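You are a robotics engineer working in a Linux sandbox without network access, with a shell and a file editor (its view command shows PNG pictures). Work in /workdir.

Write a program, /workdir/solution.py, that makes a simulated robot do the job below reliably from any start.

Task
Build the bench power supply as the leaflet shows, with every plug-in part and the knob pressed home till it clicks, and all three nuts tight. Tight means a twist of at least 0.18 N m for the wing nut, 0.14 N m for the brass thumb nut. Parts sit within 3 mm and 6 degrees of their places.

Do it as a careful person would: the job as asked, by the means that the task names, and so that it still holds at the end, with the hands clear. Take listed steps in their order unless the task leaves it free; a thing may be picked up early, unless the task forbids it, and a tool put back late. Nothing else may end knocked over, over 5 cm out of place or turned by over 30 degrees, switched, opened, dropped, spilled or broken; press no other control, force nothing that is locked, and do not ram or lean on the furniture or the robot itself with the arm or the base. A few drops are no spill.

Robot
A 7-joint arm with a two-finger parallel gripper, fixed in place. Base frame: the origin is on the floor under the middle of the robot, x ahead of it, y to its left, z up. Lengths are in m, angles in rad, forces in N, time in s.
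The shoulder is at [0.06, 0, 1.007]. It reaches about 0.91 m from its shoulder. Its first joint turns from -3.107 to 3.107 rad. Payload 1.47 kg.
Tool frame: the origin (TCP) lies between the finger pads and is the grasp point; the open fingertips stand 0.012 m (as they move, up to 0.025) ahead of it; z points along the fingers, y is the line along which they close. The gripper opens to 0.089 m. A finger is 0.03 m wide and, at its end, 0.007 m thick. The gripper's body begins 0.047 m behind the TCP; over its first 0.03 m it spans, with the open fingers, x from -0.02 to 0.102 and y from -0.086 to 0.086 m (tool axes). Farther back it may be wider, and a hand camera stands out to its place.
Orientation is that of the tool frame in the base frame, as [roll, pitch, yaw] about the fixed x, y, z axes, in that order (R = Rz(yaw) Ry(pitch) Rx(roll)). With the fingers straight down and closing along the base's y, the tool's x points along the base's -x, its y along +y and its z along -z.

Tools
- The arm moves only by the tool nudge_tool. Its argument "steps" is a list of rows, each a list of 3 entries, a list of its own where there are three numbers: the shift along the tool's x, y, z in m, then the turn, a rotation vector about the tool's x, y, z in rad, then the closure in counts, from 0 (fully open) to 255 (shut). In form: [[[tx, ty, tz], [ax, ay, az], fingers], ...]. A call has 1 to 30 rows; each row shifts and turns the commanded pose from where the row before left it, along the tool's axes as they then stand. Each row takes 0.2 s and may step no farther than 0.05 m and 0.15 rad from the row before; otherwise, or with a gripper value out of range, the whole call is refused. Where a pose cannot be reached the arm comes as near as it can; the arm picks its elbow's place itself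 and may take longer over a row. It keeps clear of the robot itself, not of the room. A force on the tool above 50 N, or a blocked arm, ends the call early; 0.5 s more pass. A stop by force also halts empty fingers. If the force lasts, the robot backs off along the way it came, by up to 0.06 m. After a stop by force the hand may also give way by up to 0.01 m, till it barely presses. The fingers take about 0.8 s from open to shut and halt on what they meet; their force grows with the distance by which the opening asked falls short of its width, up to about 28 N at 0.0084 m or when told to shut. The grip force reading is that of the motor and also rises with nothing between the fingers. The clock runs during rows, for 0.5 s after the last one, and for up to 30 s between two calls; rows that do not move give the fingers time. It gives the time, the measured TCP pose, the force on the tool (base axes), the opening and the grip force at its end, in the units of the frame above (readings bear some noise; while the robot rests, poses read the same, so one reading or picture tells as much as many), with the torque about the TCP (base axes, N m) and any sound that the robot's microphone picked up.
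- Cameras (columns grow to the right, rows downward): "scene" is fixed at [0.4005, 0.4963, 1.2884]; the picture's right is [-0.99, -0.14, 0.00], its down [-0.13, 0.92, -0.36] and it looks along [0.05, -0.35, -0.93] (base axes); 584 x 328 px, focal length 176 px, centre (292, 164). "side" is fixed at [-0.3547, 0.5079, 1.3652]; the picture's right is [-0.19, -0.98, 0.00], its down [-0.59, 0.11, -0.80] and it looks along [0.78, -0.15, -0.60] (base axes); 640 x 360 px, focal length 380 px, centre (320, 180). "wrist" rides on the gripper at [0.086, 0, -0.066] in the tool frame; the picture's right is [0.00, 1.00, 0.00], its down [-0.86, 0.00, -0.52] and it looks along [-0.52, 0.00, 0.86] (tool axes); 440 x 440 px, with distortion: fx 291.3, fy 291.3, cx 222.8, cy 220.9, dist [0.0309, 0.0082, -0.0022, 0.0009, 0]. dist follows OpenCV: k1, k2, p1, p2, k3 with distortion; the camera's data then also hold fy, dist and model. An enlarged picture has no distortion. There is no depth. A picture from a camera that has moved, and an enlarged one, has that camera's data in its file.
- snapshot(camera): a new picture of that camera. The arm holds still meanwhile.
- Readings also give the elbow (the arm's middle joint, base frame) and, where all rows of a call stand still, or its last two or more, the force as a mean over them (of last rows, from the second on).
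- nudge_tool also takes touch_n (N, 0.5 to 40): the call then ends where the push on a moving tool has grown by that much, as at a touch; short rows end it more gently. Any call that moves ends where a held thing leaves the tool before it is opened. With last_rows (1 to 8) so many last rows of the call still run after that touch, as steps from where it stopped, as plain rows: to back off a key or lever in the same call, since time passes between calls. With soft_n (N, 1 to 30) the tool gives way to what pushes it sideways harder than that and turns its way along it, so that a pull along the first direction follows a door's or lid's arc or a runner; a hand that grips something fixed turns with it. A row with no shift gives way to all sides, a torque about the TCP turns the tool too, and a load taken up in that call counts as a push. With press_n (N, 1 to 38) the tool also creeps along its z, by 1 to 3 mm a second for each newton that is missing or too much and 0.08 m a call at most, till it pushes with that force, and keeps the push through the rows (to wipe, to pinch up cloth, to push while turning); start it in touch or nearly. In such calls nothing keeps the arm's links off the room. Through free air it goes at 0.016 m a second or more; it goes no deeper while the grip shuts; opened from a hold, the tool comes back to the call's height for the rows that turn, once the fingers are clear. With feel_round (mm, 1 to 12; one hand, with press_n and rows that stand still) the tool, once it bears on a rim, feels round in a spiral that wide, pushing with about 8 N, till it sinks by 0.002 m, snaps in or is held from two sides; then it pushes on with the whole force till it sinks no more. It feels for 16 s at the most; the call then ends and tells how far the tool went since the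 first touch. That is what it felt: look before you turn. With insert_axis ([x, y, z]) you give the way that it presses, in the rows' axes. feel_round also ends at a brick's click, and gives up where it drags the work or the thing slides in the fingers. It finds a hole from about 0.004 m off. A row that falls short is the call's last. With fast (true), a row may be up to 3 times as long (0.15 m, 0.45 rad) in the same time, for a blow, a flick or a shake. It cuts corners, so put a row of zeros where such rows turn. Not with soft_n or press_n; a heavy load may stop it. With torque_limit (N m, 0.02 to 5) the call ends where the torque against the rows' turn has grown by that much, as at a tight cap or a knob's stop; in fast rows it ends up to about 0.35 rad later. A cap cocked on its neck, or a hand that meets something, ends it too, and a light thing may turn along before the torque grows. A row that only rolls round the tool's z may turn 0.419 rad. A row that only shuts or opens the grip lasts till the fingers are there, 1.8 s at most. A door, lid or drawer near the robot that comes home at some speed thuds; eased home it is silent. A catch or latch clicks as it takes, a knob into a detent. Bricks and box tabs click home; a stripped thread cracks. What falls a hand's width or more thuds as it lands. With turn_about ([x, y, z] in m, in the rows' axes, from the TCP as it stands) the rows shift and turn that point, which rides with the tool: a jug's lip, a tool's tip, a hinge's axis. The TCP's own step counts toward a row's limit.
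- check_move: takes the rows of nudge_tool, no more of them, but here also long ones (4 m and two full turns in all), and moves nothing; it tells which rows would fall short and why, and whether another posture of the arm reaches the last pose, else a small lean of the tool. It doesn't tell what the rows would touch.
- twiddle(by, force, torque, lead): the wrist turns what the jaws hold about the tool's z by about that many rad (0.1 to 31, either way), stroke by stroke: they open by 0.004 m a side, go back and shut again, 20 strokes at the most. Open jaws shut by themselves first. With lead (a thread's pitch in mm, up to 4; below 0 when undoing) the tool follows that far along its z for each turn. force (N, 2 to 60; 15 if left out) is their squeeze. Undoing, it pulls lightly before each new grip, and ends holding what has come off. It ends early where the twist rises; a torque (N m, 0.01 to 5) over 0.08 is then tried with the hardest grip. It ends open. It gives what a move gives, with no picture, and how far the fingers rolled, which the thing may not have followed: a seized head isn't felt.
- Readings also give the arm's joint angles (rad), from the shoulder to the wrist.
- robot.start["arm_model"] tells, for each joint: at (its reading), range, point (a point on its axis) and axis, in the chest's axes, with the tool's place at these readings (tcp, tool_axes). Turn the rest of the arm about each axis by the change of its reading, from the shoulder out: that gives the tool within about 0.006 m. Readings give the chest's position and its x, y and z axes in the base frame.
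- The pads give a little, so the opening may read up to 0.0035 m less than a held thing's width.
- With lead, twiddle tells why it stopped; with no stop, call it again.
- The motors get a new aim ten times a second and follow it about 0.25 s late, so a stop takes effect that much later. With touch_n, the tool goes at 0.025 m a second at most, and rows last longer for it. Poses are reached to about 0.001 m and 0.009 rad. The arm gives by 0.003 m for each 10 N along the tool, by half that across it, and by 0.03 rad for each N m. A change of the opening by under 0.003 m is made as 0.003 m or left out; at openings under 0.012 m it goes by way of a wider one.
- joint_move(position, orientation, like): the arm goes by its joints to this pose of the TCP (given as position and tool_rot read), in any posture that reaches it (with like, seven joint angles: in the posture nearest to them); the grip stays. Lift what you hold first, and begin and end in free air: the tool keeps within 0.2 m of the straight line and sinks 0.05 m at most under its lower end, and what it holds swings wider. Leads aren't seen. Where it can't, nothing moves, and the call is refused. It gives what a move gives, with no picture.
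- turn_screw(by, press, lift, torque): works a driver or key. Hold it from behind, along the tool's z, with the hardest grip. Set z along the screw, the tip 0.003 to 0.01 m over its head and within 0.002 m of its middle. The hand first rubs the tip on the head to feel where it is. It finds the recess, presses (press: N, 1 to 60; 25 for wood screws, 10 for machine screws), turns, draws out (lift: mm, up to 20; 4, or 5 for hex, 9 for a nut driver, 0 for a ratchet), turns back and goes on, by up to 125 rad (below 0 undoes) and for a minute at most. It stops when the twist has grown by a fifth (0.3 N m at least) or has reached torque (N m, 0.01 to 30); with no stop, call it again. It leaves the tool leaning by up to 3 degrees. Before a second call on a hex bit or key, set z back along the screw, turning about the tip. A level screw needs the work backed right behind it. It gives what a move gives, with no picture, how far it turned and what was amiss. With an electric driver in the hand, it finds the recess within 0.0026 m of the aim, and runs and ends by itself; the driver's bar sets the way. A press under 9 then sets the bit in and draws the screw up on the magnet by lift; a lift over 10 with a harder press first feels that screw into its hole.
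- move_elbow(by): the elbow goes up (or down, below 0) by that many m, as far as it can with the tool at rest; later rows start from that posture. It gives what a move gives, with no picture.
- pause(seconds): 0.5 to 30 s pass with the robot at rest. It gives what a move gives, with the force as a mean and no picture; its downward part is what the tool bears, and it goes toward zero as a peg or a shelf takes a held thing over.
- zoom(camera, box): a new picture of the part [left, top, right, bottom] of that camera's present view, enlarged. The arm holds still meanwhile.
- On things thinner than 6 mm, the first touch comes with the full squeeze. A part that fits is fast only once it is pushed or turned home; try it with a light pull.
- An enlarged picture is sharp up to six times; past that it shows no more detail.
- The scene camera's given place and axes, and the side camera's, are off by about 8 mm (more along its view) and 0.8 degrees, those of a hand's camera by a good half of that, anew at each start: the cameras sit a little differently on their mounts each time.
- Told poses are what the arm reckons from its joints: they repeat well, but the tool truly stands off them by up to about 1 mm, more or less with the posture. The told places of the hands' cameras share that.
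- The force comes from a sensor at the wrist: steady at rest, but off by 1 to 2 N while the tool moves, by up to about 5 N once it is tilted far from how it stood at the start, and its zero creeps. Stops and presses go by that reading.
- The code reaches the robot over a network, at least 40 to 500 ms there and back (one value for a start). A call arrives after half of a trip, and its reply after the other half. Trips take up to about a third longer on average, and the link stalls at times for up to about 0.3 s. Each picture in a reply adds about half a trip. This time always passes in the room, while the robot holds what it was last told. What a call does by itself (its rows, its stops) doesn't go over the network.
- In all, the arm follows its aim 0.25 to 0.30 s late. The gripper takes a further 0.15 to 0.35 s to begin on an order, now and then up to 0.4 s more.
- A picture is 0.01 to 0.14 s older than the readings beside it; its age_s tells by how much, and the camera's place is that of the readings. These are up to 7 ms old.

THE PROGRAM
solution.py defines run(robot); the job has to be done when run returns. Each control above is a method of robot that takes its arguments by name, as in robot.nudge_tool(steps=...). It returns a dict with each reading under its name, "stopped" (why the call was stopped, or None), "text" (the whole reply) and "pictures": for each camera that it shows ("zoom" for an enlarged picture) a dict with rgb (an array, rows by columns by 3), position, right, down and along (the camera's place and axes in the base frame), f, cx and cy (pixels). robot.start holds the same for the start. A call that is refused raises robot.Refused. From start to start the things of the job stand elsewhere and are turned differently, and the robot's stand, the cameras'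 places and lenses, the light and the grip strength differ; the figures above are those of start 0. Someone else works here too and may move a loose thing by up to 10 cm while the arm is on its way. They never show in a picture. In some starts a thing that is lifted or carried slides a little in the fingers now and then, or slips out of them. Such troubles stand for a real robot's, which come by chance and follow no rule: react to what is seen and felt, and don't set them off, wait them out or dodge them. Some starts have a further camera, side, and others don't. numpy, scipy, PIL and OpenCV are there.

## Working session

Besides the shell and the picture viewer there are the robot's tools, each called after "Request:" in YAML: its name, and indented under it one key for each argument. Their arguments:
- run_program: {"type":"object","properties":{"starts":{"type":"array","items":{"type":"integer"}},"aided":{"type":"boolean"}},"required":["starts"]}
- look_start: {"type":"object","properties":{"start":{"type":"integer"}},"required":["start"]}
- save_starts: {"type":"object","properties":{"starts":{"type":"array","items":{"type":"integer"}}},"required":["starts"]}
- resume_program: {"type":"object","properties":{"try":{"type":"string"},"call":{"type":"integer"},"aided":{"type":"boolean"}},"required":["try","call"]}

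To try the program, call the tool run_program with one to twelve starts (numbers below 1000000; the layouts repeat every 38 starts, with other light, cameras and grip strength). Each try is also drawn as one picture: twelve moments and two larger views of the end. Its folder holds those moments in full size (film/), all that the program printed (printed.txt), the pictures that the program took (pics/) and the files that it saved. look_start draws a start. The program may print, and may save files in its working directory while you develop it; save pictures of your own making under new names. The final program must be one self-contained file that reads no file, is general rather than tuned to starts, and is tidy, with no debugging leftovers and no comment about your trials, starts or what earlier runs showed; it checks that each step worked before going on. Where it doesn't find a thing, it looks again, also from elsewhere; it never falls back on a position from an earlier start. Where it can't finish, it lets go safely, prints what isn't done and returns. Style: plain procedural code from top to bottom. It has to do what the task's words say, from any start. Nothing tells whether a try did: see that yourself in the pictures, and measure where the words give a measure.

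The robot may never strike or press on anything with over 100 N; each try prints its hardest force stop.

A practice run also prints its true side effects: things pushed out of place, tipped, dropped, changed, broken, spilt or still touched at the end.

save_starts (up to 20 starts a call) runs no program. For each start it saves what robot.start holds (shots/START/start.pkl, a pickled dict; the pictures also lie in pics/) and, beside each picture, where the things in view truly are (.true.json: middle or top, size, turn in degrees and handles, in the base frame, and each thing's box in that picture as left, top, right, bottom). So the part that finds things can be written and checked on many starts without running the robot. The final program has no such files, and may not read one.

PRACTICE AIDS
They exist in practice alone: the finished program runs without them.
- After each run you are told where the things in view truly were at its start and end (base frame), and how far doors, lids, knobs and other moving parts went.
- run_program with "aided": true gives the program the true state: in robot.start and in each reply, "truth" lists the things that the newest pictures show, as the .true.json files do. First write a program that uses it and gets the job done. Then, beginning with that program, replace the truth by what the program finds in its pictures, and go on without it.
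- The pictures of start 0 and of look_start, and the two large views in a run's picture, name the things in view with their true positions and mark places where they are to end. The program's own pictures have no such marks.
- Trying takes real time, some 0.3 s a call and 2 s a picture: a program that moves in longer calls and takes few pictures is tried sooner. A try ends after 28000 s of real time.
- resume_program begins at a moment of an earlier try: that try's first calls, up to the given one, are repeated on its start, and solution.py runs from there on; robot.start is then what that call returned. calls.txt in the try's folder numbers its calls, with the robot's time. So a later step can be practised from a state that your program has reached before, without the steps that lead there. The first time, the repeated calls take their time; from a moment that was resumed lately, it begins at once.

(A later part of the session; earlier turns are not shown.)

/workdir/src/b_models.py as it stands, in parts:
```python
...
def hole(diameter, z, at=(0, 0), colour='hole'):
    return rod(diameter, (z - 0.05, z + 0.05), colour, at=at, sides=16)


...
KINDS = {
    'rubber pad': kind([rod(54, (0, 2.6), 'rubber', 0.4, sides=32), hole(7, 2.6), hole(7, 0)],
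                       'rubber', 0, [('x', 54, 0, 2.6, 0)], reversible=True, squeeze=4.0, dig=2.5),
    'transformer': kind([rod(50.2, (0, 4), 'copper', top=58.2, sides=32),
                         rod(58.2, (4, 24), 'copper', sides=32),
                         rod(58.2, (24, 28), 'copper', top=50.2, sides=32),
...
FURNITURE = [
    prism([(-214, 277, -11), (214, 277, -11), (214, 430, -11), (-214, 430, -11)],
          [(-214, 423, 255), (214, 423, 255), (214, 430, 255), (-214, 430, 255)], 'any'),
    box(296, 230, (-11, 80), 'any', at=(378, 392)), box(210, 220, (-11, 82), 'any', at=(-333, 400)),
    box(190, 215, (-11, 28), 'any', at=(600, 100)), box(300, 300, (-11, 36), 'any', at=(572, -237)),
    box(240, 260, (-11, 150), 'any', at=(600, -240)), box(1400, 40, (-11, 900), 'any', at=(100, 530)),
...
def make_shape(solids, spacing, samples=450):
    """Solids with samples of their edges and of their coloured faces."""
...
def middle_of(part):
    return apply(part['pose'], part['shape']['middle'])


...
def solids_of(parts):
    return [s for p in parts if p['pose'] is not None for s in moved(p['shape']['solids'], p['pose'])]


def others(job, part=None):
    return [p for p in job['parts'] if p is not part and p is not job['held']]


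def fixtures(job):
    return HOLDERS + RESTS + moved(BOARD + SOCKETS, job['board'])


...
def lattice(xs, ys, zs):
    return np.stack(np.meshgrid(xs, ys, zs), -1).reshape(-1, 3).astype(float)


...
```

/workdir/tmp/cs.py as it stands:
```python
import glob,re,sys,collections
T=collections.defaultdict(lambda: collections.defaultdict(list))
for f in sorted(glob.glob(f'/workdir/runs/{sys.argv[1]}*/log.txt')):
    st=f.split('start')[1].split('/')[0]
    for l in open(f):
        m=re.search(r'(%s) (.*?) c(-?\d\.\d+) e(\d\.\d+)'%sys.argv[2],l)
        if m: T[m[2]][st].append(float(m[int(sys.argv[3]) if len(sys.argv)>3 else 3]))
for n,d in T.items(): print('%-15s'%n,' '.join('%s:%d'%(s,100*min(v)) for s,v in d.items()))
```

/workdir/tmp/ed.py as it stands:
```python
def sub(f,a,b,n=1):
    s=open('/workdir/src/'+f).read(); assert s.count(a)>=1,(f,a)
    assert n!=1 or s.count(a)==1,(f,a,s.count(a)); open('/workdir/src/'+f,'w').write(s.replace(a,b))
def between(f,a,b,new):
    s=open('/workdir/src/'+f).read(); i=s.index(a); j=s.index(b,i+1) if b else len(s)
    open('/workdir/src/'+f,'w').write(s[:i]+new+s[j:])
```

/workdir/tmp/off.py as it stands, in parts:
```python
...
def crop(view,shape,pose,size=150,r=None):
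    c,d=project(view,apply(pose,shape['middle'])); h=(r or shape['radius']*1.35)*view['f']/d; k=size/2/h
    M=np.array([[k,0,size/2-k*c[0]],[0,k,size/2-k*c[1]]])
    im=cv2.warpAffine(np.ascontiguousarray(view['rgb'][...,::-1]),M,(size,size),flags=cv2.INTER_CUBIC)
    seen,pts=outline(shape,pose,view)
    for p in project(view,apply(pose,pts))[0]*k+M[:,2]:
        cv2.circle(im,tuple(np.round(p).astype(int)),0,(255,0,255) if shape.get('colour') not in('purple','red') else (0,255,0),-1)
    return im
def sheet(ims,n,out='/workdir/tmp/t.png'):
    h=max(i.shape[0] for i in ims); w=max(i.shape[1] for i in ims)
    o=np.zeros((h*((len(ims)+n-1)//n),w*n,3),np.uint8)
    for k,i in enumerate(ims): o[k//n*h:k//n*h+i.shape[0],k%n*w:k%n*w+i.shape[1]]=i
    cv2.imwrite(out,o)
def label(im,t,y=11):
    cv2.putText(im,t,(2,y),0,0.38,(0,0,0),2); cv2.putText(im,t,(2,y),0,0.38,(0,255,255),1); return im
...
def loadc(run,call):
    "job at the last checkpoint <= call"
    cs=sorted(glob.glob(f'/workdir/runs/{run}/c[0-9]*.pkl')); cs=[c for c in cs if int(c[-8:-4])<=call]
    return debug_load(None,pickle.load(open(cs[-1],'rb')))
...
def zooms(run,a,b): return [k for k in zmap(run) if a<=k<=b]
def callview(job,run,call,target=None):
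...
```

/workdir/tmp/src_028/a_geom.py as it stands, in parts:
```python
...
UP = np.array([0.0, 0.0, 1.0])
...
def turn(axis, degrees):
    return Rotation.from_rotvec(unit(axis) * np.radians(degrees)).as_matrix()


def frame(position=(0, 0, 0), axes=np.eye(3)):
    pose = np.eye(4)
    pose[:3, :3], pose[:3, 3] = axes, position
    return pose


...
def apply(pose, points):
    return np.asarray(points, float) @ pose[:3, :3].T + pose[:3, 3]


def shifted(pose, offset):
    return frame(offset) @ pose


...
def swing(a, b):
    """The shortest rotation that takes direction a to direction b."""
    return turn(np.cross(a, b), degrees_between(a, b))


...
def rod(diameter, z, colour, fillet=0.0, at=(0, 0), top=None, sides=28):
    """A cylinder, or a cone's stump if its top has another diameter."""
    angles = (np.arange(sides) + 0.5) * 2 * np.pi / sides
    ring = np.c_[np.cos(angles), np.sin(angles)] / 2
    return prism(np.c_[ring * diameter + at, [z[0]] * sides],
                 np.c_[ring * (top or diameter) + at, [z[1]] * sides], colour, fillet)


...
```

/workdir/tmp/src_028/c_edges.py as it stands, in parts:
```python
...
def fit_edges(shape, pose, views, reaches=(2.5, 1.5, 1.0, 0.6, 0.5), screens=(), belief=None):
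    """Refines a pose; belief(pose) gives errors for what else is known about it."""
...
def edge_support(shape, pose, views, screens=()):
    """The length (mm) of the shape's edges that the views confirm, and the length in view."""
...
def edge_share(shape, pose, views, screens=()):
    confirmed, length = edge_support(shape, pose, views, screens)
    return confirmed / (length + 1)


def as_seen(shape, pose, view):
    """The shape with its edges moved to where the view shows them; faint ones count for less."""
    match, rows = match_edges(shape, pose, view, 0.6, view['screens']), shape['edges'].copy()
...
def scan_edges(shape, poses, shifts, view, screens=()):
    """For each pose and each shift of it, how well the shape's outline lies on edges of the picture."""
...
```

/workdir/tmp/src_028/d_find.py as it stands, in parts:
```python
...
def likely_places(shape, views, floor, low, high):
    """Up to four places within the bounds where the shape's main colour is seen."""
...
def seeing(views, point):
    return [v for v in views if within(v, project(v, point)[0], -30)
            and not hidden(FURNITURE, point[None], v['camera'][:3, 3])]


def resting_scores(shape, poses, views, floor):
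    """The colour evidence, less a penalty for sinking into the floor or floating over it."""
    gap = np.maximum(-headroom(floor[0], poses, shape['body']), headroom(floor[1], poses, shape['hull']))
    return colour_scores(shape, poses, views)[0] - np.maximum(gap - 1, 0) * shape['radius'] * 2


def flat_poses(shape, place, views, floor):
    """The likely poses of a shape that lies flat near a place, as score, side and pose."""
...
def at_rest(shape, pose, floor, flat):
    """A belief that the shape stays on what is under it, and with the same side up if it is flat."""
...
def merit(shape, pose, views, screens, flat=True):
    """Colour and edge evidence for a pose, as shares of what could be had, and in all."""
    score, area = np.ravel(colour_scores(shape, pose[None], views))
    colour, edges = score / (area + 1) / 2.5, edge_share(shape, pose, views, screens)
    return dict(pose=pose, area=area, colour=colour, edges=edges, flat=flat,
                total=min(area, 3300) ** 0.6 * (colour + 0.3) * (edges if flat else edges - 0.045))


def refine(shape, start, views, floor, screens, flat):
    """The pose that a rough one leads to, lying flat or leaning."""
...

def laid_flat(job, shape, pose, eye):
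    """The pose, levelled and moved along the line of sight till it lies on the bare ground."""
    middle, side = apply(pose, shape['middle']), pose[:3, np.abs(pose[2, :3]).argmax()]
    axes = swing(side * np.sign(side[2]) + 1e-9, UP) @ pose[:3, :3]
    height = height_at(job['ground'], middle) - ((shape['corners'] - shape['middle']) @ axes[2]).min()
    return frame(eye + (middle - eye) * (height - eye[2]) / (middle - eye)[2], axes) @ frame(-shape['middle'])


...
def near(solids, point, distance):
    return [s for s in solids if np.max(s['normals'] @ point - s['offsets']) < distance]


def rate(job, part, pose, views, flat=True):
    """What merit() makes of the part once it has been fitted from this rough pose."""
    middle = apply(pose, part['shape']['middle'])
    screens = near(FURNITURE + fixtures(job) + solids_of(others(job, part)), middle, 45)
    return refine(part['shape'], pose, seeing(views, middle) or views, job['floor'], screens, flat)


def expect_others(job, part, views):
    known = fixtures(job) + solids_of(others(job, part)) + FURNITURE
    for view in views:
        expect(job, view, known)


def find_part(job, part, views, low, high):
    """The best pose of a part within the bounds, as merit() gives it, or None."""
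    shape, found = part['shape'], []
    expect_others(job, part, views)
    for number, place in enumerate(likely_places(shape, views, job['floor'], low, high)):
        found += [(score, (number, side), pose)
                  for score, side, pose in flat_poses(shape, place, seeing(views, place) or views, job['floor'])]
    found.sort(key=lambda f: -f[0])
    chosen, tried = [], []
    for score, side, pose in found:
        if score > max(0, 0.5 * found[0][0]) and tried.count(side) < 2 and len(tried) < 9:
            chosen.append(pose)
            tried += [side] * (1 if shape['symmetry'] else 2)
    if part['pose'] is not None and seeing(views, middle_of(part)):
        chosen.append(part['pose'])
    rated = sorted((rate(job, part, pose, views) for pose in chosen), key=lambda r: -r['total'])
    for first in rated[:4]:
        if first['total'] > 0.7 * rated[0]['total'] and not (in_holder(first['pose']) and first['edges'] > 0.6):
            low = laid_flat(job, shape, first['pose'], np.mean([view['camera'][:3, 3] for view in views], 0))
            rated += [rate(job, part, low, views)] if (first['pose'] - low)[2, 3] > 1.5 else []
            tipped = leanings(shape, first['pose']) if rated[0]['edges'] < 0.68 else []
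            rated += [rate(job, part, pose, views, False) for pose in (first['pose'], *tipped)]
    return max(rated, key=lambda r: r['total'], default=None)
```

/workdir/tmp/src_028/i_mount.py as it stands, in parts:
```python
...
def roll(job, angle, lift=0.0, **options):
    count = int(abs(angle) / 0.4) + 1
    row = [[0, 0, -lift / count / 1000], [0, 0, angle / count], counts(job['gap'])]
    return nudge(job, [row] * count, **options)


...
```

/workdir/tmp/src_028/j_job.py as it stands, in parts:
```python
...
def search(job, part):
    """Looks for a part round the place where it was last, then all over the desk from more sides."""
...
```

```bash
cd /workdir/tmp; cat > tn.py <<'EOF'
from off import *
NAME=sys.argv[1]
for f in sorted(glob.glob('/workdir/runs/%s*/log.txt'%sys.argv[2])):
    run=f.split('/')[-2]
    for l in open(f):
        m=re.match(r' *(\d+) +close %s c(\S+) e(\S+) (LEAN)? ?\[(.*?)\] up \[(.*?)\]'%NAME,l)
        if not m: continue
        c=int(m[1]); mid=np.array(m[5].split(),float); up=np.array(m[6].split(),float)
        job=loadc(run,c-1); cand=[p for p in job['parts'] if p['name']==NAME and not p['done']]
        part=cand[0]; shape=part['shape']
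        views=[callview(job,run,k,mid) for k in zooms(run,c-3,c)]
        part['pose']=None; expect_others(job,part,views)
        scr=near(FURNITURE+fixtures(job)+solids_of(others(job,part)),mid,45)
        res={}
        for place in likely_places(shape,views,job['floor'],mid[:2]-12,mid[:2]+12)[:1]:
            for sc,side,pose in sorted(flat_poses(shape,place,views,job['floor']),key=lambda f:-f[0])[:8]:
                r=rate(job,part,pose,views); p=r['pose']; k='U' if p[2,2]>.7 else 'D' if p[2,2]<-.7 else 'L%d'%(np.degrees(np.arctan2(p[1,2],p[0,2]))//90%4)
                r['len']=edge_support(shape,p,views,scr)[0]
                if k not in res or r['total']>res[k]['total']: res[k]=r
        top=sorted(res.items(),key=lambda kv:-kv[1]['total'])[:3]
        print(run[8:],c,'%.1f'%up[2],' | '.join('%s t%.1f c%.2f e%.2f L%.0f'%(k,r['total'],r['colour'],r['edges'],r['len']) for k,r in top),flush=True)
EOF
python tn.py 'thumb nut' 028 > tn.txt; cat tn.txt | cut -c1-110
```

```text
t11 818 1.0 U t27.9 c0.72 e0.86 L326 | D t17.2 c0.75 e0.53 L207 | L3 t14.8 c0.60 e0.51 L206
t11 889 1.0 U t26.2 c0.69 e0.84 L317 | D t16.3 c0.70 e0.52 L205 | L3 t12.5 c0.66 e0.43 L138
t13 885 1.0 U t24.7 c0.62 e0.85 L320 | D t16.1 c0.61 e0.57 L224 | L0 t15.2 c0.64 e0.53 L171
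t13 951 1.0 U t31.4 c0.84 e0.87 L329 | D t20.5 c0.83 e0.59 L230 | L2 t18.9 c0.76 e0.57 L189
t14 964 1.0 U t19.8 c0.52 e0.76 L293 | D t13.3 c0.56 e0.50 L193 | L0 t10.7 c0.51 e0.47 L142
t14 970 1.0 U t26.3 c0.66 e0.86 L324 | D t14.7 c0.66 e0.49 L193 | L3 t12.4 c0.60 e0.45 L147
t14 1038 1.0 U t11.3 c0.11 e0.88 L324 | L1 t5.8 c0.15 e0.42 L156 | L2 t5.6 c0.18 e0.40 L136
t15 1454 1.0 U t33.6 c0.91 e0.88 L331 | D t17.3 c0.90 e0.47 L182 | L1 t14.7 c0.76 e0.45 L147
t15 1521 1.0 U t23.4 c0.55 e0.87 L332 | D t14.5 c0.59 e0.52 L204 | L2 t11.7 c0.50 e0.47 L155
t16 883 1.0 U t27.8 c0.74 e0.85 L319 | D t16.4 c0.72 e0.52 L201 | L2 t14.5 c0.80 e0.47 L155
t16 952 1.0 U t28.4 c0.73 e0.87 L329 | D t15.2 c0.72 e0.48 L186 | L2 t15.0 c0.66 e0.49 L163
t17 868 1.0 U t27.8 c0.76 e0.83 L313 | D t18.0 c0.76 e0.55 L214 | L3 t15.5 c0.76 e0.47 L156
t17 936 1.0 U t25.7 c0.62 e0.88 L339 | D t16.0 c0.63 e0.56 L217 | L3 t13.6 c0.60 e0.49 L163
t18 839 1.0 U t22.0 c0.51 e0.86 L330 | D t12.0 c0.51 e0.48 L186 | L3 t10.9 c0.40 e0.49 L197
t18 913 1.0 U t18.9 c0.41 e0.84 L321 | D t11.1 c0.42 e0.50 L193 | L1 t9.7 c0.41 e0.44 L147
t19 1265 1.0 U t21.0 c0.51 e0.82 L308 | D t13.4 c0.51 e0.53 L205 | L0 t13.0 c0.54 e0.51 L166
t19 1332 1.0 U t30.1 c0.87 e0.81 L306 | D t21.5 c0.85 e0.60 L233 | L1 t17.4 c0.71 e0.53 L214
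t2 980 1.0 U t27.9 c0.71 e0.87 L328 | D t18.4 c0.71 e0.59 L230 | L2 t17.9 c0.62 e0.60 L244
t2 1050 1.0 U t28.2 c0.73 e0.86 L327 | D t17.6 c0.73 e0.55 L213 | L1 t17.0 c0.78 e0.51 L165
t5 845 1.0 U t14.5 c0.22 e0.87 L328 | D t8.2 c0.21 e0.52 L202 | L2 t7.0 c0.19 e0.46 L153
t5 910 1.0 U t27.1 c0.70 e0.86 L321 | D t15.2 c0.70 e0.49 L195 | L0 t14.7 c0.62 e0.50 L210
t6 968 1.0 U t21.9 c0.49 e0.87 L329 | L1 t12.0 c0.50 e0.49 L179 | L3 t11.7 c0.39 e0.53 L218
t6 1040 -0.0 L0 t16.3 c0.52 e0.63 L254 | L3 t13.0 c0.53 e0.53 L169 | L1 t12.8 c0.49 e0.55 L197
t6 1046 -0.0 L2 t17.4 c0.47 e0.75 L246 | L0 t13.5 c0.42 e0.62 L229 | L1 t13.3 c0.40 e0.62 L202
t6 1068 -0.1 L3 t10.8 c0.31 e0.65 L189 | L1 t8.8 c0.35 e0.50 L156 | L0 t7.9 c0.23 e0.57 L124
t6 1074 -0.0 L1 t13.4 c0.36 e0.68 L217 | L2 t11.6 c0.37 e0.64 L188 | L0 t10.8 c0.44 e0.59 L122
t6 1080 -0.1 L3 t11.3 c0.32 e0.68 L191 | L1 t8.1 c0.26 e0.55 L159 | L0 t7.9 c0.25 e0.57 L123
t6 1086 -0.0 L1 t11.0 c0.28 e0.65 L207 | L2 t10.6 c0.33 e0.62 L182 | L0 t10.2 c0.32 e0.61 L198
t6 1106 -0.1 L3 t11.1 c0.30 e0.69 L186 | L0 t8.1 c0.28 e0.56 L136 | L1 t7.7 c0.32 e0.47 L144
t6 1112 -0.1 L0 t11.2 c0.37 e0.63 L177 | L2 t10.1 c0.37 e0.60 L139 | L3 t10.0 c0.26 e0.63 L194
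t6 1132 -0.1 L3 t10.7 c0.36 e0.60 L151 | L1 t8.7 c0.30 e0.54 L157 | L2 t7.6 c0.25 e0.54 L117
t6 1138 -0.0 L2 t10.1 c0.38 e0.60 L109 | L1 t9.4 c0.20 e0.59 L227 | L0 t9.4 c0.34 e0.57 L131
t6 1144 -0.1 L3 t10.1 c0.28 e0.65 L173 | L2 t6.3 c0.18 e0.53 L107 | D t5.7 c0.00 e0.64 L200
t6 1150 -0.0 L3 t11.3 c0.35 e0.59 L208 | L0 t11.1 c0.42 e0.61 L127 | L2 t10.2 c0.34 e0.63 L126
t6 1170 -0.1 L3 t10.7 c0.27 e0.69 L186 | L1 t8.2 c0.28 e0.53 L163 | L2 t6.7 c0.17 e0.56 L125
t6 1176 -0.1 L0 t10.6 c0.30 e0.60 L189 | L3 t10.4 c0.31 e0.60 L209 | L2 t9.8 c0.23 e0.61 L204
t6 1196 -0.2 L3 t10.6 c0.33 e0.63 L169 | L0 t8.4 c0.24 e0.61 L133 | L2 t8.0 c0.27 e0.55 L118
t6 1202 -0.0 L3 t10.3 c0.29 e0.61 L211 | L0 t9.5 c0.19 e0.63 L207 | L2 t9.1 c0.29 e0.59 L120
t6 1208 -0.1 L3 t11.8 c0.35 e0.68 L197 | L0 t8.3 c0.24 e0.60 L131 | L1 t7.6 c0.26 e0.51 L150
t6 1214 -0.0 L1 t11.4 c0.30 e0.65 L205 | L0 t10.5 c0.30 e0.64 L189 | L2 t10.4 c0.34 e0.59 L175
t6 1234 -0.1 L3 t10.0 c0.33 e0.58 L158 | L1 t8.7 c0.33 e0.52 L147 | L0 t8.6 c0.28 e0.57 L124
t6 1240 -0.0 L2 t10.2 c0.24 e0.63 L208 | L0 t10.0 c0.33 e0.63 L128 | L3 t9.6 c0.26 e0.59 L184
t6 1246 -0.1 L3 t9.7 c0.29 e0.61 L170 | L2 t6.5 c0.17 e0.54 L116 | L0 t6.4 c0.06 e0.58 L202
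t6 1252 -0.1 L2 t11.0 c0.28 e0.64 L203 | L0 t10.6 c0.34 e0.62 L187 | L3 t10.3 c0.29 e0.61 L189
t6 1272 -0.1 L3 t12.0 c0.36 e0.67 L193 | L0 t8.2 c0.28 e0.57 L114 | L2 t7.4 c0.24 e0.55 L105
t6 1278 0.0 L3 t12.9 c0.36 e0.66 L235 | L0 t10.2 c0.30 e0.57 L180 | L1 t9.9 c0.32 e0.55 L173
t6 1284 -0.2 L1 t10.9 c0.33 e0.64 L173 | L0 t7.6 c0.24 e0.55 L119 | L2 t7.0 c0.09 e0.59 L205
t6 1290 0.1 L3 t8.3 c0.29 e0.51 L154 | L0 t8.3 c0.31 e0.53 L120 | L1 t7.9 c0.27 e0.48 L150
t6 1310 -0.0 L1 t10.3 c0.33 e0.60 L138 | L3 t9.2 c0.31 e0.57 L154 | L2 t8.5 c0.26 e0.59 L127
t6 1330 -1.0 D t22.6 c0.61 e0.79 L308 | U t21.2 c0.57 e0.77 L290 | L2 t15.6 c0.64 e0.59 L194
t6 1336 1.0 U t25.4 c0.67 e0.85 L360 | D t22.6 c0.66 e0.77 L257 | L0 t14.7 c0.46 e0.62 L214
t6 1342 -1.0 D t22.3 c0.62 e0.78 L305 | U t19.3 c0.52 e0.74 L280 | L0 t15.2 c0.56 e0.57 L185
t6 1348 1.0 U t24.6 c0.66 e0.84 L345 | D t23.6 c0.66 e0.81 L250 | L3 t13.6 c0.45 e0.58 L195
t6 1375 -1.0 D t20.2 c0.50 e0.80 L314 | U t19.1 c0.46 e0.79 L300 | L3 t15.0 c0.58 e0.59 L181
t6 1381 1.0 U t25.4 c0.68 e0.85 L347 | D t24.5 c0.71 e0.80 L246 | L2 t14.2 c0.58 e0.59 L172
t6 1387 1.0 U t22.6 c0.62 e0.77 L290 | D t22.5 c0.61 e0.79 L311 | L0 t15.6 c0.54 e0.59 L197
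t6 1599 -1.0 L3 t3.0 c-0.08 e0.50 L137 | D t2.8 c-0.17 e0.72 L220 | L1 t2.6 c-0.11 e0.54 L114
t6 1621 -0.0 L1 t14.4 c0.47 e0.63 L204 | L0 t14.2 c0.38 e0.67 L273 | L2 t13.1 c0.50 e0.61 L186
t6 1642 -0.0 L1 t15.1 c0.50 e0.64 L204 | L2 t14.2 c0.54 e0.62 L202 | L0 t14.0 c0.52 e0.64 L184
t6 1663 -0.0 L0 t14.8 c0.39 e0.68 L275 | L3 t14.6 c0.55 e0.65 L142 | L1 t13.5 c0.50 e0.60 L182
t6 1684 -0.0 L0 t16.6 c0.54 e0.66 L213 | L3 t14.0 c0.53 e0.62 L184 | L1 t13.4 c0.52 e0.61 L185
t6 1705 -0.0 L1 t15.3 c0.50 e0.64 L203 | L2 t14.0 c0.43 e0.65 L205 | L0 t13.3 c0.48 e0.58 L184
t6 1711 -0.0 L0 t15.0 c0.49 e0.70 L188 | L2 t14.2 c0.46 e0.69 L213 | L1 t9.9 c0.38 e0.57 L123
t6 1733 -1.0 D t23.2 c0.62 e0.81 L319 | U t21.8 c0.58 e0.77 L292 | L1 t15.3 c0.54 e0.58 L193
t6 1739 1.0 U t21.3 c0.53 e0.85 L347 | D t17.9 c0.42 e0.83 L256 | L2 t13.4 c0.58 e0.58 L128
t6 1745 -1.0 D t25.3 c0.74 e0.77 L303 | U t24.2 c0.70 e0.76 L289 | L1 t17.2 c0.64 e0.60 L197
t6 1751 1.0 U t19.9 c0.47 e0.84 L345 | D t16.3 c0.37 e0.81 L248 | L1 t12.0 c0.40 e0.56 L188
t6 1776 1.0 U t23.3 c0.63 e0.79 L298 | D t23.2 c0.65 e0.78 L307 | L2 t16.7 c0.63 e0.59 L188
t7 1022 1.0 U t22.3 c0.49 e0.89 L342 | D t13.2 c0.52 e0.51 L200 | L1 t10.7 c0.62 e0.45 L94
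t7 1090 1.0 U t25.8 c0.62 e0.88 L340 | D t14.1 c0.62 e0.49 L193 | L3 t12.4 c0.50 e0.49 L195
```

```bash
cd /workdir/tmp; cat > e1.py <<'EOF'
from off import *
run='028_start6'
job=loadc(run,1034); part=job['parts'][18]
ims=[]
for c in (1046,1074,1150,1330,1336,1348,1642,968):
    v=callview(job,run,c); ims.append(label(cv2.resize(v['rgb'][70:370,70:370,::-1],(330,330),interpolation=cv2.INTER_CUBIC),str(c)))
sheet(ims,4)
EOF
python e1.py
```

```text
(no output)
```

View /workdir/tmp/t.png

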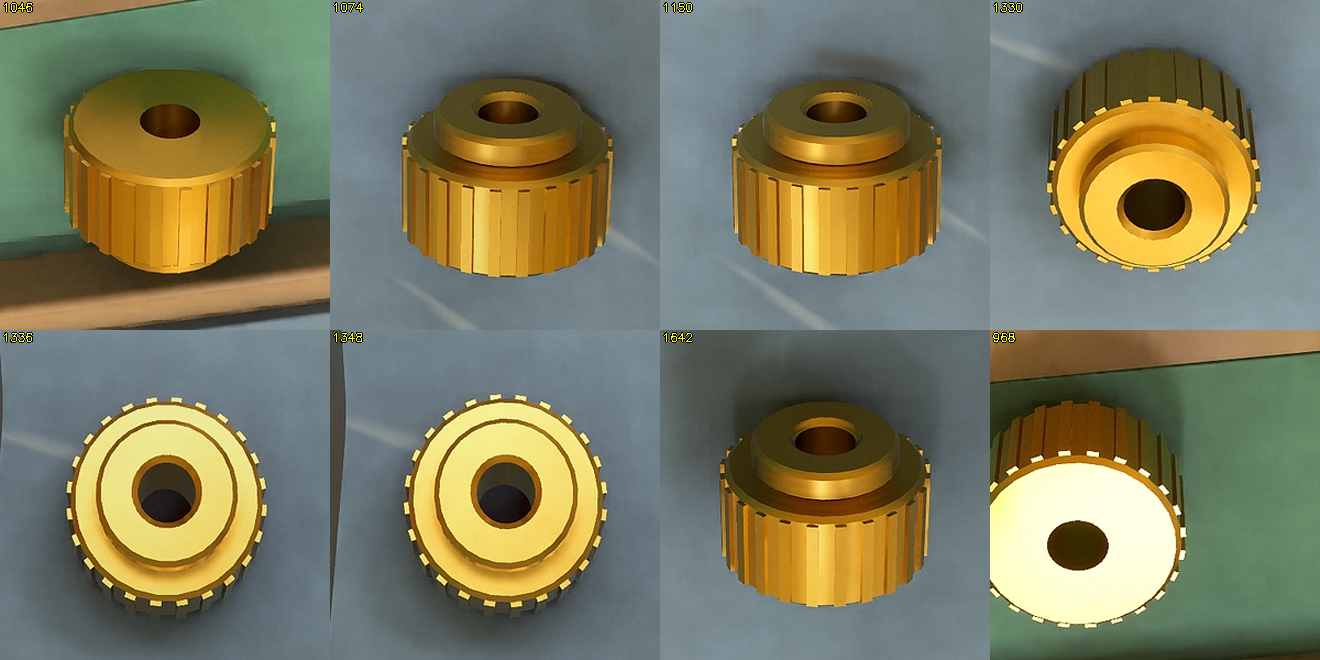

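```bash
cd /workdir/tmp; cat > e5.py <<'EOF'
from off import *
def mk(p):
    dc,hc,db,dt,z1,z2,h0,h1,H=p
    sol=[rod(dc,(0,hc),'brass'),rod(dt,(hc,z1),'brass',top=db),rod(db,(z1,z2),'brass'),rod(db,(z2,H),'brass',top=dt),hole(h0,0),hole(h1,H)]
    return {**KINDS['thumb nut'],**make_shape(sol,1.2),'solids':sol}
P=np.array([12.9,3,19.7,18.0,3.8,12.2,5.6,5.6,13])
cases=[]
for run,c,kind in [('028_start6',1046,'L'),('028_start6',1074,'L'),('028_start6',1150,'L'),('028_start6',1278,'L'),('028_start6',1642,'L'),('028_start6',1684,'L'),('028_start6',1330,'D'),('028_start6',1336,'D'),('028_start6',1745,'D'),('028_start6',968,'U'),('028_start2',980,'U'),('028_start14',964,'U')]:
    l=[l for l in open(f'/workdir/runs/{run}/log.txt') if re.match(r' *%d +close'%c,l)][0]
    mid=np.array(re.search(r'\[(.*?)\] up',l)[1].split(),float)
    job=loadc(run,c-1); part=[p for p in job['parts'] if p['name']=='thumb nut' and not p['done']][0]
    part['shape']=shape=mk(P); part['pose']=None
    views=[callview(job,run,k,mid) for k in zooms(run,c-3,c)]; expect_others(job,part,views)
    best=None
    ups={'U':[np.eye(3)],'D':[turn((1,0,0),180)],'L':[turn(UP,y)@swing((0,1,0),UP) for y in range(0,360,15)]}[kind]
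    for R in ups:
        pose=frame(mid,R)@frame(-shape['middle'])
        pose=fit_edges(shape,pose,views,(2,1.5,1,0.7),belief=at_rest(shape,pose,job['floor'],True))
        s=edge_support(shape,pose,views)[0]
        if best is None or s>best[0]: best=(s,pose)
    cases.append([views,best[1],job,kind])
def score(p,update=False):
    shape=mk(p); out=[]
    for cs in cases:
        views,pose,job,kind=cs
        pose=fit_edges(shape,pose,views,(0.8,0.6),belief=at_rest(shape,pose,job['floor'],True))
        if update: cs[1]=pose
        out.append(edge_share(shape,pose,views))
    return np.array(out)
cur=score(P,True); print(cur,cur.mean())
for step in (0.4,0.3,0.2):
    for i in range(len(P)):
        for sg in (1,-1):
            for _ in range(3):
                Q=P.copy(); Q[i]+=sg*step
                if Q[4]<Q[1]+0.35 or Q[5]>Q[8]-0.35: break
                s=score(Q)
                if s.mean()>cur.mean()+0.0005: P,cur=Q,score(Q,True)
                else: break
    print(P,cur,cur.mean(),flush=True)
shape=mk(P); sheet([crop(cs[0][-1],shape,cs[1],220) for cs in cases],6)
EOF
timeout 550 python e5.py
```

```text
[0.86 0.84 0.84 0.73 0.84 0.84 0.85 0.83 0.83 0.85 0.88 0.8 ] 0.831731250881491
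[12.9  3.  19.7 18.   3.4 12.2  6.8  5.6 13. ] [0.86 0.88 0.89 0.74 0.89 0.89 0.87 0.82 0.84 0.85 0.88 0.8 ] 0.8514345837782192
[12.9  2.7 19.4 18.3  3.4 12.5  6.8  5.6 13. ] [0.89 0.9  0.92 0.75 0.91 0.9  0.89 0.87 0.87 0.88 0.9  0.81] 0.8731089515066174
[13.1  2.9 19.4 18.3  3.4 12.5  6.8  5.6 13. ] [0.9  0.9  0.92 0.76 0.93 0.91 0.89 0.87 0.88 0.88 0.9  0.81] 0.8786104357266402
```

```bash
cd /workdir/tmp; cat > e4.py <<'EOF'
from ed import *
between('b_models.py',"    'thumb nut': kind([rod(12.7","                      'brass', 0, [('x', 19.8","""    'thumb nut': kind([rod(13.1, (0, 2.9), 'brass'), rod(18.3, (2.9, 3.4), 'brass', top=19.4),
                       rod(19.4, (3.4, 12.5), 'brass'), rod(19.4, (12.5, 13), 'brass', top=18.3),
                       hole(6.8, 0), hole(5.6, 13)],
""")
EOF
python e4.py; cd ..; ./build.sh z_dev; cd tmp; python tn.py 'thumb nut' 028_start6 > tn.txt;  python tn.py 'thumb nut' 028_start19 >> tn.txt; cat tn.txt | cut -c1-80 | awk 'NR%2==1 || NR>22'; python cs.py 028 close 4
```

```text
t6 968 1.0 U t21.2 c0.46 e0.88 L440 | L0 t12.4 c0.51 e0.50 L204 | L3 t12.1 c0.37
t6 1046 -0.0 L2 t21.0 c0.46 e0.91 L377 | L3 t12.3 c0.43 e0.56 L228 | L1 t12.3 c0
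t6 1074 -0.0 L0 t13.2 c0.48 e0.68 L193 | L3 t12.1 c0.42 e0.60 L230 | L1 t10.2 c0
t6 1086 -0.0 L0 t11.2 c0.41 e0.63 L141 | L3 t11.2 c0.36 e0.60 L231 | L1 t10.4 c0
t6 1112 -0.1 L0 t11.1 c0.39 e0.63 L168 | L1 t10.1 c0.29 e0.60 L236 | L2 t8.7 c0.
t6 1138 -0.0 L0 t10.3 c0.37 e0.62 L136 | L2 t10.1 c0.29 e0.62 L235 | L1 t9.0 c0.
t6 1150 -0.0 L3 t11.2 c0.38 e0.58 L225 | L0 t10.7 c0.24 e0.64 L287 | L1 t10.1 c0
t6 1176 -0.1 L0 t12.0 c0.46 e0.63 L141 | L3 t11.6 c0.38 e0.61 L235 | L1 t11.0 c0
t6 1202 -0.0 L3 t16.8 c0.33 e0.91 L403 | L0 t9.9 c0.30 e0.66 L154 | L1 t9.6 c0.3
t6 1214 -0.0 L2 t10.7 c0.32 e0.63 L228 | L3 t10.7 c0.28 e0.62 L278 | L0 t10.6 c0
t6 1240 -0.0 L0 t13.0 c0.46 e0.68 L156 | L1 t11.3 c0.34 e0.61 L244 | L2 t10.6 c0
t6 1252 -0.1 L3 t18.0 c0.38 e0.90 L408 | L0 t10.9 c0.44 e0.59 L133 | L2 t10.8 c0
t6 1272 -0.1 L3 t16.6 c0.38 e0.90 L325 | L0 t8.5 c0.28 e0.56 L144 | L2 t6.7 c0.2
t6 1278 0.0 L0 t10.5 c0.40 e0.59 L148 | L2 t10.1 c0.31 e0.59 L254 | L3 t10.1 c0.
t6 1284 -0.2 L1 t11.0 c0.36 e0.62 L199 | L0 t8.7 c0.28 e0.59 L151 | L2 t6.7 c0.1
t6 1290 0.1 L3 t17.1 c0.37 e0.91 L355 | L1 t7.9 c0.26 e0.51 L208 | L2 t7.8 c0.15
t6 1310 -0.0 L1 t9.8 c0.30 e0.61 L173 | L3 t9.0 c0.29 e0.59 L169 | L0 t8.6 c0.29
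t6 1330 -1.0 D t24.8 c0.58 e0.90 L559 | U t19.6 c0.50 e0.77 L384 | L3 t16.0 c0.5
t6 1336 1.0 D t25.7 c0.66 e0.87 L509 | U t23.9 c0.66 e0.81 L388 | L3 t14.3 c0.52
t6 1342 -1.0 D t22.8 c0.56 e0.85 L528 | U t18.1 c0.46 e0.74 L372 | L2 t15.0 c0.5
t6 1348 1.0 D t26.0 c0.69 e0.86 L482 | U t24.2 c0.65 e0.84 L387 | L2 t14.0 c0.45
t6 1375 -1.0 D t22.0 c0.50 e0.89 L551 | U t20.0 c0.49 e0.79 L395 | L2 t14.8 c0.4
t6 1381 1.0 D t26.6 c0.69 e0.89 L496 | U t24.9 c0.67 e0.84 L386 | L3 t14.3 c0.51
t6 1387 1.0 D t24.1 c0.57 e0.89 L561 | U t19.9 c0.52 e0.76 L382 | L3 t15.9 c0.56
t6 1599 -1.0 D t5.0 c-0.10 e0.84 L468 | L3 t2.8 c-0.09 e0.52 L121 | L0 t2.6 c-0.
t6 1621 -0.0 L0 t14.1 c0.52 e0.63 L235 | L2 t13.4 c0.52 e0.58 L221 | L1 t13.1 c0
t6 1642 -0.0 L0 t13.8 c0.48 e0.63 L243 | L3 t13.5 c0.52 e0.63 L163 | L2 t12.4 c0
t6 1663 -0.0 L3 t15.1 c0.57 e0.64 L204 | L1 t14.7 c0.50 e0.60 L250 | L2 t14.1 c0
t6 1684 -0.0 L0 t18.0 c0.46 e0.79 L318 | L3 t14.8 c0.55 e0.64 L205 | L1 t13.8 c0
t6 1705 -0.0 L3 t15.0 c0.57 e0.64 L204 | L0 t14.6 c0.53 e0.64 L233 | L1 t12.9 c0
t6 1711 -0.0 L2 t15.4 c0.54 e0.68 L261 | L1 t13.1 c0.50 e0.61 L214 | L0 t11.8 c0
t6 1733 -1.0 D t24.9 c0.59 e0.89 L554 | U t22.7 c0.59 e0.80 L402 | L1 t15.8 c0.5
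t6 1739 1.0 U t22.9 c0.57 e0.86 L395 | D t22.2 c0.53 e0.90 L506 | L1 t14.4 c0.46
t6 1745 -1.0 D t27.3 c0.69 e0.88 L546 | U t22.6 c0.65 e0.74 L374 | L0 t17.8 c0.6
t6 1751 1.0 U t20.6 c0.50 e0.84 L390 | D t20.2 c0.46 e0.89 L498 | L0 t12.5 c0.33
t6 1776 1.0 D t25.6 c0.63 e0.88 L546 | U t22.5 c0.59 e0.79 L399 | L0 t17.4 c0.62
t19 1265 1.0 U t21.2 c0.51 e0.82 L410 | L1 t15.3 c0.48 e0.61 L308 | L2 t14.4 c0.
t19 1332 1.0 U t29.9 c0.85 e0.81 L407 | D t23.4 c0.82 e0.66 L412 | L1 t19.1 c0.7
rubber pad      11:81 13:84 14:78 15:85 16:82 17:79 18:84 19:77 2:82 5:81 6:82 7:80
transformer     11:93 13:79 14:81 15:86 16:91 17:85 18:87 19:86 2:86 5:90 6:91 7:91
clamp disc      11:83 13:81 14:84 15:82 16:83 17:80 18:76 19:81 2:78 5:82 6:83 7:82
wing nut        11:80 13:76 14:75 15:76 16:79 17:81 18:82 19:69 2:75 5:80 6:81 7:75
capacitor       11:85 13:87 14:44 15:83 16:53 17:53 18:83 19:31 2:88 5:81 6:87 7:49
rectifier       11:84 13:57 14:88 15:82 16:66 17:80 18:83 19:86 2:82 5:83 6:81 7:82
terminal block  11:87 13:84 14:84 15:84 16:76 17:81 18:85 19:77 2:84 5:83 6:80 7:72
regulator card  11:79 13:81 14:75 15:79 16:76 17:76 18:72 19:74 2:80 5:75 6:77 7:79
orange relay    11:93 13:63 14:87 15:82 16:86 17:87 18:88 19:89 2:89 5:90 6:90 7:85
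white relay     11:88 13:86 14:89 15:83 16:77 17:82 18:87 19:84 2:88 5:89 6:87 7:85
purple relay    11:90 13:79 14:76 15:82 16:77 17:77 18:84 19:83 2:84 5:77 6:72 7:89
yellow fuse     11:91 13:83 14:85 15:87 16:89 17:84 18:83 19:80 2:88 5:84 6:87 7:76
red fuse        11:87 13:86 14:86 15:85 16:84 17:86 18:81 19:80 2:84 5:78 6:87 7:89
spacer          11:88 13:87 14:85 15:87 16:81 17:88 18:85 19:84 2:90 5:88 6:85 7:88
meter panel     11:91 13:89 14:89 15:87 16:90 17:90 18:89 19:87 2:94 5:88 6:91 7:86
thumb nut       11:85 13:85 14:82 15:87 16:86 17:82 18:84 19:81 2:86 5:87 6:64 7:88
knob            11:80 13:83 14:74 15:79 16:78 17:81 18:80 19:82 2:84 5:82 7:77
```

```bash
cd /workdir/tmp; sed -n '/^def rate/,/^def expect_others/p' ../src/d_find.py | tail -5; cat > e4.py <<'EOF'
from ed import *
sub('d_find.py',"""    colour, edges = score / (area + 1) / 2.5, edge_share(shape, pose, views, screens)
    return dict(pose=pose, area=area, colour=colour, edges=edges, flat=flat,
                total=min(area, 3300) ** 0.6 * (colour + 0.3) * (edges if flat else edges - 0.045))
""","""    confirmed, length = edge_support(shape, pose, views, screens)
    colour, edges = score / (area + 1) / 2.5, confirmed / (length + 1)
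    size = min(area, 3300) ** 0.5 * (confirmed / len(views)) ** 0.25
    return dict(pose=pose, colour=colour, edges=edges, flat=flat,
                total=size * (colour + 0.3) * (edges if flat else edges - 0.045))
""")
sub('d_find.py','''def laid_flat(job''','''def swivelled(job, part, pose, views):
    """Fits of the part from other yaws, where its colours do not tell these from the pose's."""
    shape, middle = part['shape'], apply(pose, part['shape']['middle'])
    views, screens = seeing(views, middle) or views, screens_round(job, part, middle)
    poses = np.array([frame(middle, turn(UP, yaw)) @ frame(-middle) @ pose for yaw in range(0, 360, 15)])
    scores = resting_scores(shape, poses, views, job['floor'])
    return [merit(shape, fit_edges(shape, start, views, (2, 1.5, 1, 0.7), screens,
                                   at_rest(shape, start, job['floor'], True)), views, screens)
            for start in poses[scores > 0.7 * abs(scores[0])]]


def laid_flat(job''')
between('d_find.py','def rate(job','def expect_others','''def screens_round(job, part, point):
    return near(FURNITURE + fixtures(job) + solids_of(others(job, part)), point, 45)


def rate(job, part, pose, views, flat=True):
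    """What merit() makes of the part once it has been fitted from this rough pose."""
    middle = apply(pose, part['shape']['middle'])
    return refine(part['shape'], pose, seeing(views, middle) or views, job['floor'],
                  screens_round(job, part, middle), flat)


''')
sub('d_find.py',"""    for first in rated[:4]:
""","""    lying = [r for r in rated[:3] if abs(r['pose'][2, 2]) < 0.3]
    if lying and shape['spins'] and rated[0]['edges'] < 0.8:
        rated = sorted(rated + swivelled(job, part, lying[0]['pose'], views), key=lambda r: -r['total'])
    for first in rated[:4]:
""")
EOF
python e4.py; cd ..; ./build.sh z_dev; cd tmp; cat > reg.py <<'EOF'
from off import *
# reg.py RUN... : redo every 'close' look and the survey, and list what differs from the log
def cmp(tag,part,found,mid,up):
    if found is None: return print(tag,'NONE')
    m=apply(found['pose'],part['shape']['middle']); u=found['pose'][2,:3]
    d=np.linalg.norm(m-mid); z=abs(u[2]-up[2]) if not part['shape']['reversible'] else abs(abs(u[2])-abs(up[2]))
    if d>float(os.environ.get('TOL',1.5)) or z>0.25 or os.environ.get('ALL'): print(tag,part['name'],'d%.1f'%d,'up %.2f->%.2f'%(up[2],u[2]),'c%.2f e%.2f'%(found['colour'],found['edges']),'' if found['flat'] else 'LEAN', 'yaw %.0f'%np.degrees(np.arctan2(found['pose'][1,2],found['pose'][0,2])),flush=True)
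mode,names=sys.argv[1],sys.argv[2]
for run in sys.argv[3:]:
    L=open(f'/workdir/runs/{run}/log.txt').read().split('\n')
    for l in L:
        m=re.match(r' *(\d+) +%s (.*?) c(\S+) e(\S+) (LEAN)? ?\[(.*?)\] up \[(.*?)\]'%mode,l)
        if not m or not re.search(names,m[2]): continue
        c=int(m[1]); mid=np.array(m[6].split(),float); up=np.array(m[7].split(),float)
        job=loadc(run,c if mode=='survey' else c-1)
        cand=[p for p in job['parts'] if p['name']==m[2] and not p['done']]
        if not cand: continue
        part=min(cand,key=lambda p: 0 if p['pose'] is None else np.linalg.norm(middle_of(p)-mid)); part['pose']=None
        if mode=='survey':
            if 'sv' not in globals() or sv[0]!=run: sv=(run,[callview(job,run,k) for k in zooms(run,0,c)[-24:]])
            views=seeing(sv[1],mid)
        else: views=[callview(job,run,k,mid) for k in zooms(run,c-3,c)]
        cmp('%s %d (c%s e%s)'%(run[4:],c,m[3],m[4]),part,find_part(job,part,views,mid[:2]-35,mid[:2]+35),mid,up)
EOF
export OMP_NUM_THREADS=1 OPENBLAS_NUM_THREADS=1; time ALL=1 python reg.py close 'thumb' 028_start6 | cut -c7-
```

```text
    screens = near(FURNITURE + fixtures(job) + solids_of(others(job, part)), middle, 45)
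    return refine(part['shape'], pose, seeing(views, middle) or views, job['floor'], screens, flat)


def expect_others(job, part, views):
 968 (c0.48 e0.87) thumb nut d0.1 up 1.00->1.00 c0.48 e0.88  yaw 162
 1040 (c0.53 e0.80) thumb nut d0.7 up -0.00->-0.02 c0.53 e0.90 LEAN yaw -100
 1046 (c0.46 e0.79) thumb nut d2.1 up -0.00->0.70 c0.39 e0.65 LEAN yaw -7
 1068 (c0.44 e0.77) thumb nut d0.6 up -0.11->-0.00 c0.38 e0.88  yaw -52
 1074 (c0.39 e0.67) thumb nut d0.3 up -0.00->-0.00 c0.35 e0.90  yaw -52
 1080 (c0.49 e0.76) thumb nut d0.8 up -0.14->-0.00 c0.40 e0.90  yaw -52
 1086 (c0.32 e0.69) thumb nut d0.1 up -0.00->0.00 c0.31 e0.91  yaw -53
 1106 (c0.46 e0.76) thumb nut d0.7 up -0.13->0.00 c0.36 e0.88  yaw -53
 1112 (c0.27 e0.67) thumb nut d1.5 up -0.13->0.00 c0.35 e0.60  yaw -1
 1132 (c0.40 e0.78) thumb nut d0.6 up -0.10->-0.00 c0.36 e0.92  yaw -53
 1138 (c0.36 e0.68) thumb nut d0.2 up -0.00->0.00 c0.34 e0.86  yaw -53
 1144 (c0.42 e0.77) thumb nut d0.8 up -0.13->-0.00 c0.34 e0.90  yaw -53
 1150 (c0.37 e0.66) thumb nut d0.2 up -0.00->0.00 c0.37 e0.93 LEAN yaw -53
 1170 (c0.46 e0.76) thumb nut d0.7 up -0.12->0.00 c0.34 e0.91  yaw -49
 1176 (c0.31 e0.68) thumb nut d0.6 up -0.12->-0.00 c0.36 e0.91  yaw -49
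 1196 (c0.48 e0.74) thumb nut d0.9 up -0.16->-0.00 c0.37 e0.82  yaw -53
 1202 (c0.34 e0.68) thumb nut d2.6 up -0.00->-0.00 c0.21 e0.79  yaw 127
 1208 (c0.43 e0.75) thumb nut d0.8 up -0.13->0.00 c0.36 e0.92  yaw -53
 1214 (c0.33 e0.68) thumb nut d2.1 up -0.00->-0.00 c0.38 e0.63  yaw 14
 1234 (c0.49 e0.76) thumb nut d0.7 up -0.12->-0.00 c0.38 e0.85  yaw -54
 1240 (c0.35 e0.66) thumb nut d0.2 up -0.00->0.00 c0.32 e0.85  yaw -53
 1246 (c0.43 e0.78) thumb nut d0.6 up -0.11->-0.00 c0.38 e0.90  yaw -53
 1252 (c0.36 e0.70) thumb nut d0.4 up -0.06->-0.00 c0.38 e0.90  yaw -53
 1272 (c0.47 e0.76) thumb nut d0.8 up -0.14->-0.00 c0.39 e0.90  yaw -53
 1278 (c0.35 e0.68) thumb nut d1.6 up 0.00->-0.00 c0.35 e0.75  yaw -50
 1284 (c0.38 e0.66) thumb nut d1.5 up -0.24->-0.00 c0.38 e0.88  yaw -53
 1290 (c0.35 e0.64) thumb nut d1.6 up 0.10->-0.00 c0.36 e0.91  yaw -53
 1310 (c0.33 e0.66) thumb nut d0.8 up -0.00->0.00 c0.40 e0.88  yaw -55
 1330 (c0.60 e0.82) thumb nut d0.8 up -1.00->-1.00 c0.59 e0.90  yaw -65
 1336 (c0.67 e0.85) thumb nut d0.4 up 1.00->-1.00 c0.65 e0.87  yaw 148
 1342 (c0.62 e0.77) thumb nut d0.4 up -1.00->-1.00 c0.54 e0.85  yaw -49
 1348 (c0.69 e0.83) thumb nut d0.6 up 1.00->-1.00 c0.70 e0.86  yaw -85
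 1375 (c0.52 e0.80) thumb nut d0.5 up -1.00->-1.00 c0.52 e0.88  yaw -79
 1381 (c0.67 e0.84) thumb nut d0.5 up 1.00->-1.00 c0.70 e0.89  yaw -101
 1387 (c0.61 e0.78) thumb nut d1.2 up 1.00->-1.00 c0.57 e0.90  yaw -53
 1599 (c-0.15 e0.80) NONE
 1621 (c0.52 e0.68) thumb nut d2.6 up -0.00->0.00 c0.47 e0.78  yaw 4
 1642 (c0.54 e0.68) thumb nut d2.4 up -0.00->0.00 c0.46 e0.79  yaw 7
 1663 (c0.54 e0.70) thumb nut d2.6 up -0.00->0.00 c0.48 e0.80  yaw 7
 1684 (c0.56 e0.69) thumb nut d2.5 up -0.01->0.00 c0.48 e0.79  yaw 7
 1705 (c0.51 e0.71) thumb nut d2.4 up -0.00->0.00 c0.56 e0.92  yaw -173
 1711 (c0.51 e0.70) thumb nut d0.7 up -0.00->-0.00 c0.55 e0.90  yaw -173
 1733 (c0.65 e0.81) thumb nut d0.4 up -1.00->-1.00 c0.58 e0.88  yaw -173
 1739 (c0.55 e0.84) thumb nut d0.1 up 1.00->-1.00 c0.51 e0.90  yaw -170
 1745 (c0.74 e0.78) thumb nut d0.4 up -1.00->-1.00 c0.69 e0.88  yaw 179
 1751 (c0.49 e0.85) thumb nut d0.5 up 1.00->-1.00 c0.43 e0.89  yaw -170
 1776 (c0.63 e0.79) thumb nut d1.4 up 1.00->-1.00 c0.63 e0.88  yaw 132
real	1m9.317s
user	1m8.782s
sys	0m0.515s
```

```bash
cd /workdir/tmp; cat > e4.py <<'EOF'
from ed import *
between('d_find.py','def swivelled(job','def laid_flat','''def swivelled(job, part, pose, views):
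    """Fits of a lying part from the yaws that its edges suggest; a stubby one's colours tell little."""
    shape, middle = part['shape'], apply(pose, part['shape']['middle'])
    views, screens = seeing(views, middle) or views, screens_round(job, part, middle)
    poses = np.array([frame(middle, turn(UP, yaw)) @ frame(-middle) @ pose for yaw in range(0, 360, 8)])
    shifts = lattice(*[np.arange(-10, 11) * 0.4] * 2, [0])
    scores = sum(scan_edges(shape, poses, shifts, view, screens) for view in views[-3:])
    best = scores.max(1)
    peaks = np.flatnonzero((best >= np.roll(best, 1)) & (best >= np.roll(best, -1)))
    starts = [shifted(poses[i], shifts[scores[i].argmax()]) for i in peaks[np.argsort(-best[peaks])[:5]]]
    fits = [fit_edges(shape, start, views, (1.2, 0.9, 0.7), screens, at_rest(shape, start, job['floor'], True))
            for start in starts]
    return [merit(shape, fit, views, screens) for fit in fits]


''')
sub('d_find.py',"rated[0]['edges'] < 0.8:\n        rated = sorted(rated + sw","rated[0]['edges'] < 0.85:\n        rated = sorted(rated + sw")
sub('d_find.py',"lying = [r for r in rated[:3] if","lying = [r for r in rated[:4] if")
EOF
python e4.py; cd ..; ./build.sh z_dev; cd tmp; export OMP_NUM_THREADS=1 OPENBLAS_NUM_THREADS=1; time ALL=1 python reg.py close 'thumb' 028_start6 | sed -E 's/ +/ /g; s/\(.*thumb nut//; s/6 //' | awk '{printf "%s %s %s %s%s; ", $1,$(NF-2)=="LEAN"?$(NF-3):$(NF-2),$4,$NF,$(NF-2)=="LEAN"?"L":""}'
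```

```text
start968 e0.88 1.00->1.00 162; start1040 e0.90 -0.00->-0.02 -100L; start1046 e0.90 -0.00->-0.00 -100; start1068 e0.88 -0.11->-0.00 -52; start1074 e0.91 -0.00->-0.00 -53; start1080 e0.90 -0.14->0.00 -53; start1086 e0.90 -0.00->0.00 -52; start1106 e0.88 -0.13->0.00 -53; start1112 e0.81 -0.13->0.00 -52; start1132 e0.92 -0.10->-0.00 -53; start1138 e0.85 -0.00->0.00 -53; start1144 e0.90 -0.13->-0.00 -53; start1150 e0.92 -0.00->0.00 -53; start1170 e0.91 -0.12->0.00 -49; start1176 e0.91 -0.12->-0.00 -49; start1196 e0.81 -0.16->-0.00 -53; start1202 e0.91 -0.00->0.00 -53; start1208 e0.92 -0.13->0.00 -53; start1214 e0.85 -0.00->-0.00 -53; start1234 e0.85 -0.12->-0.00 -54; start1240 e0.85 -0.00->0.00 -53; start1246 e0.90 -0.11->-0.00 -53; start1252 e0.90 -0.06->-0.00 -53; start1272 e0.90 -0.14->-0.00 -53; start1278 e0.77 0.00->0.00 -51; start1284 e0.88 -0.24->-0.00 -53; start1290 e0.91 0.10->-0.00 -53; start1310 e0.87 -0.00->0.00 -54; start1330 e0.90 -1.00->-1.00 -65; start1336 e0.87 1.00->-1.00 148; start1342 e0.85 -1.00->-1.00 -49; start1348 e0.86 1.00->-1.00 -85; start1375 e0.88 -1.00->-1.00 -79; start1381 e0.89 1.00->-1.00 -101; start1387 e0.90 1.00->-1.00 -53; start1599 (c-0.15 NONE NONE; start1621 e0.91 -0.00->-0.00 -176; start1642 e0.92 -0.00->0.00 -174; start1663 e0.92 -0.00->0.00 -173; start1684 e0.91 -0.01->0.00 -173; start1705 e0.92 -0.00->0.00 -173; start1711 e0.90 -0.00->-0.00 -173; start1733 e0.88 -1.00->-1.00 -173; start1739 e0.90 1.00->-1.00 -170; start1745 e0.88 -1.00->-1.00 179; start1751 e0.89 1.00->-1.00 -170; start1776 e0.88 1.00->-1.00 132; 
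real	1m14.181s
user	1m13.553s
sys	0m0.619s
```

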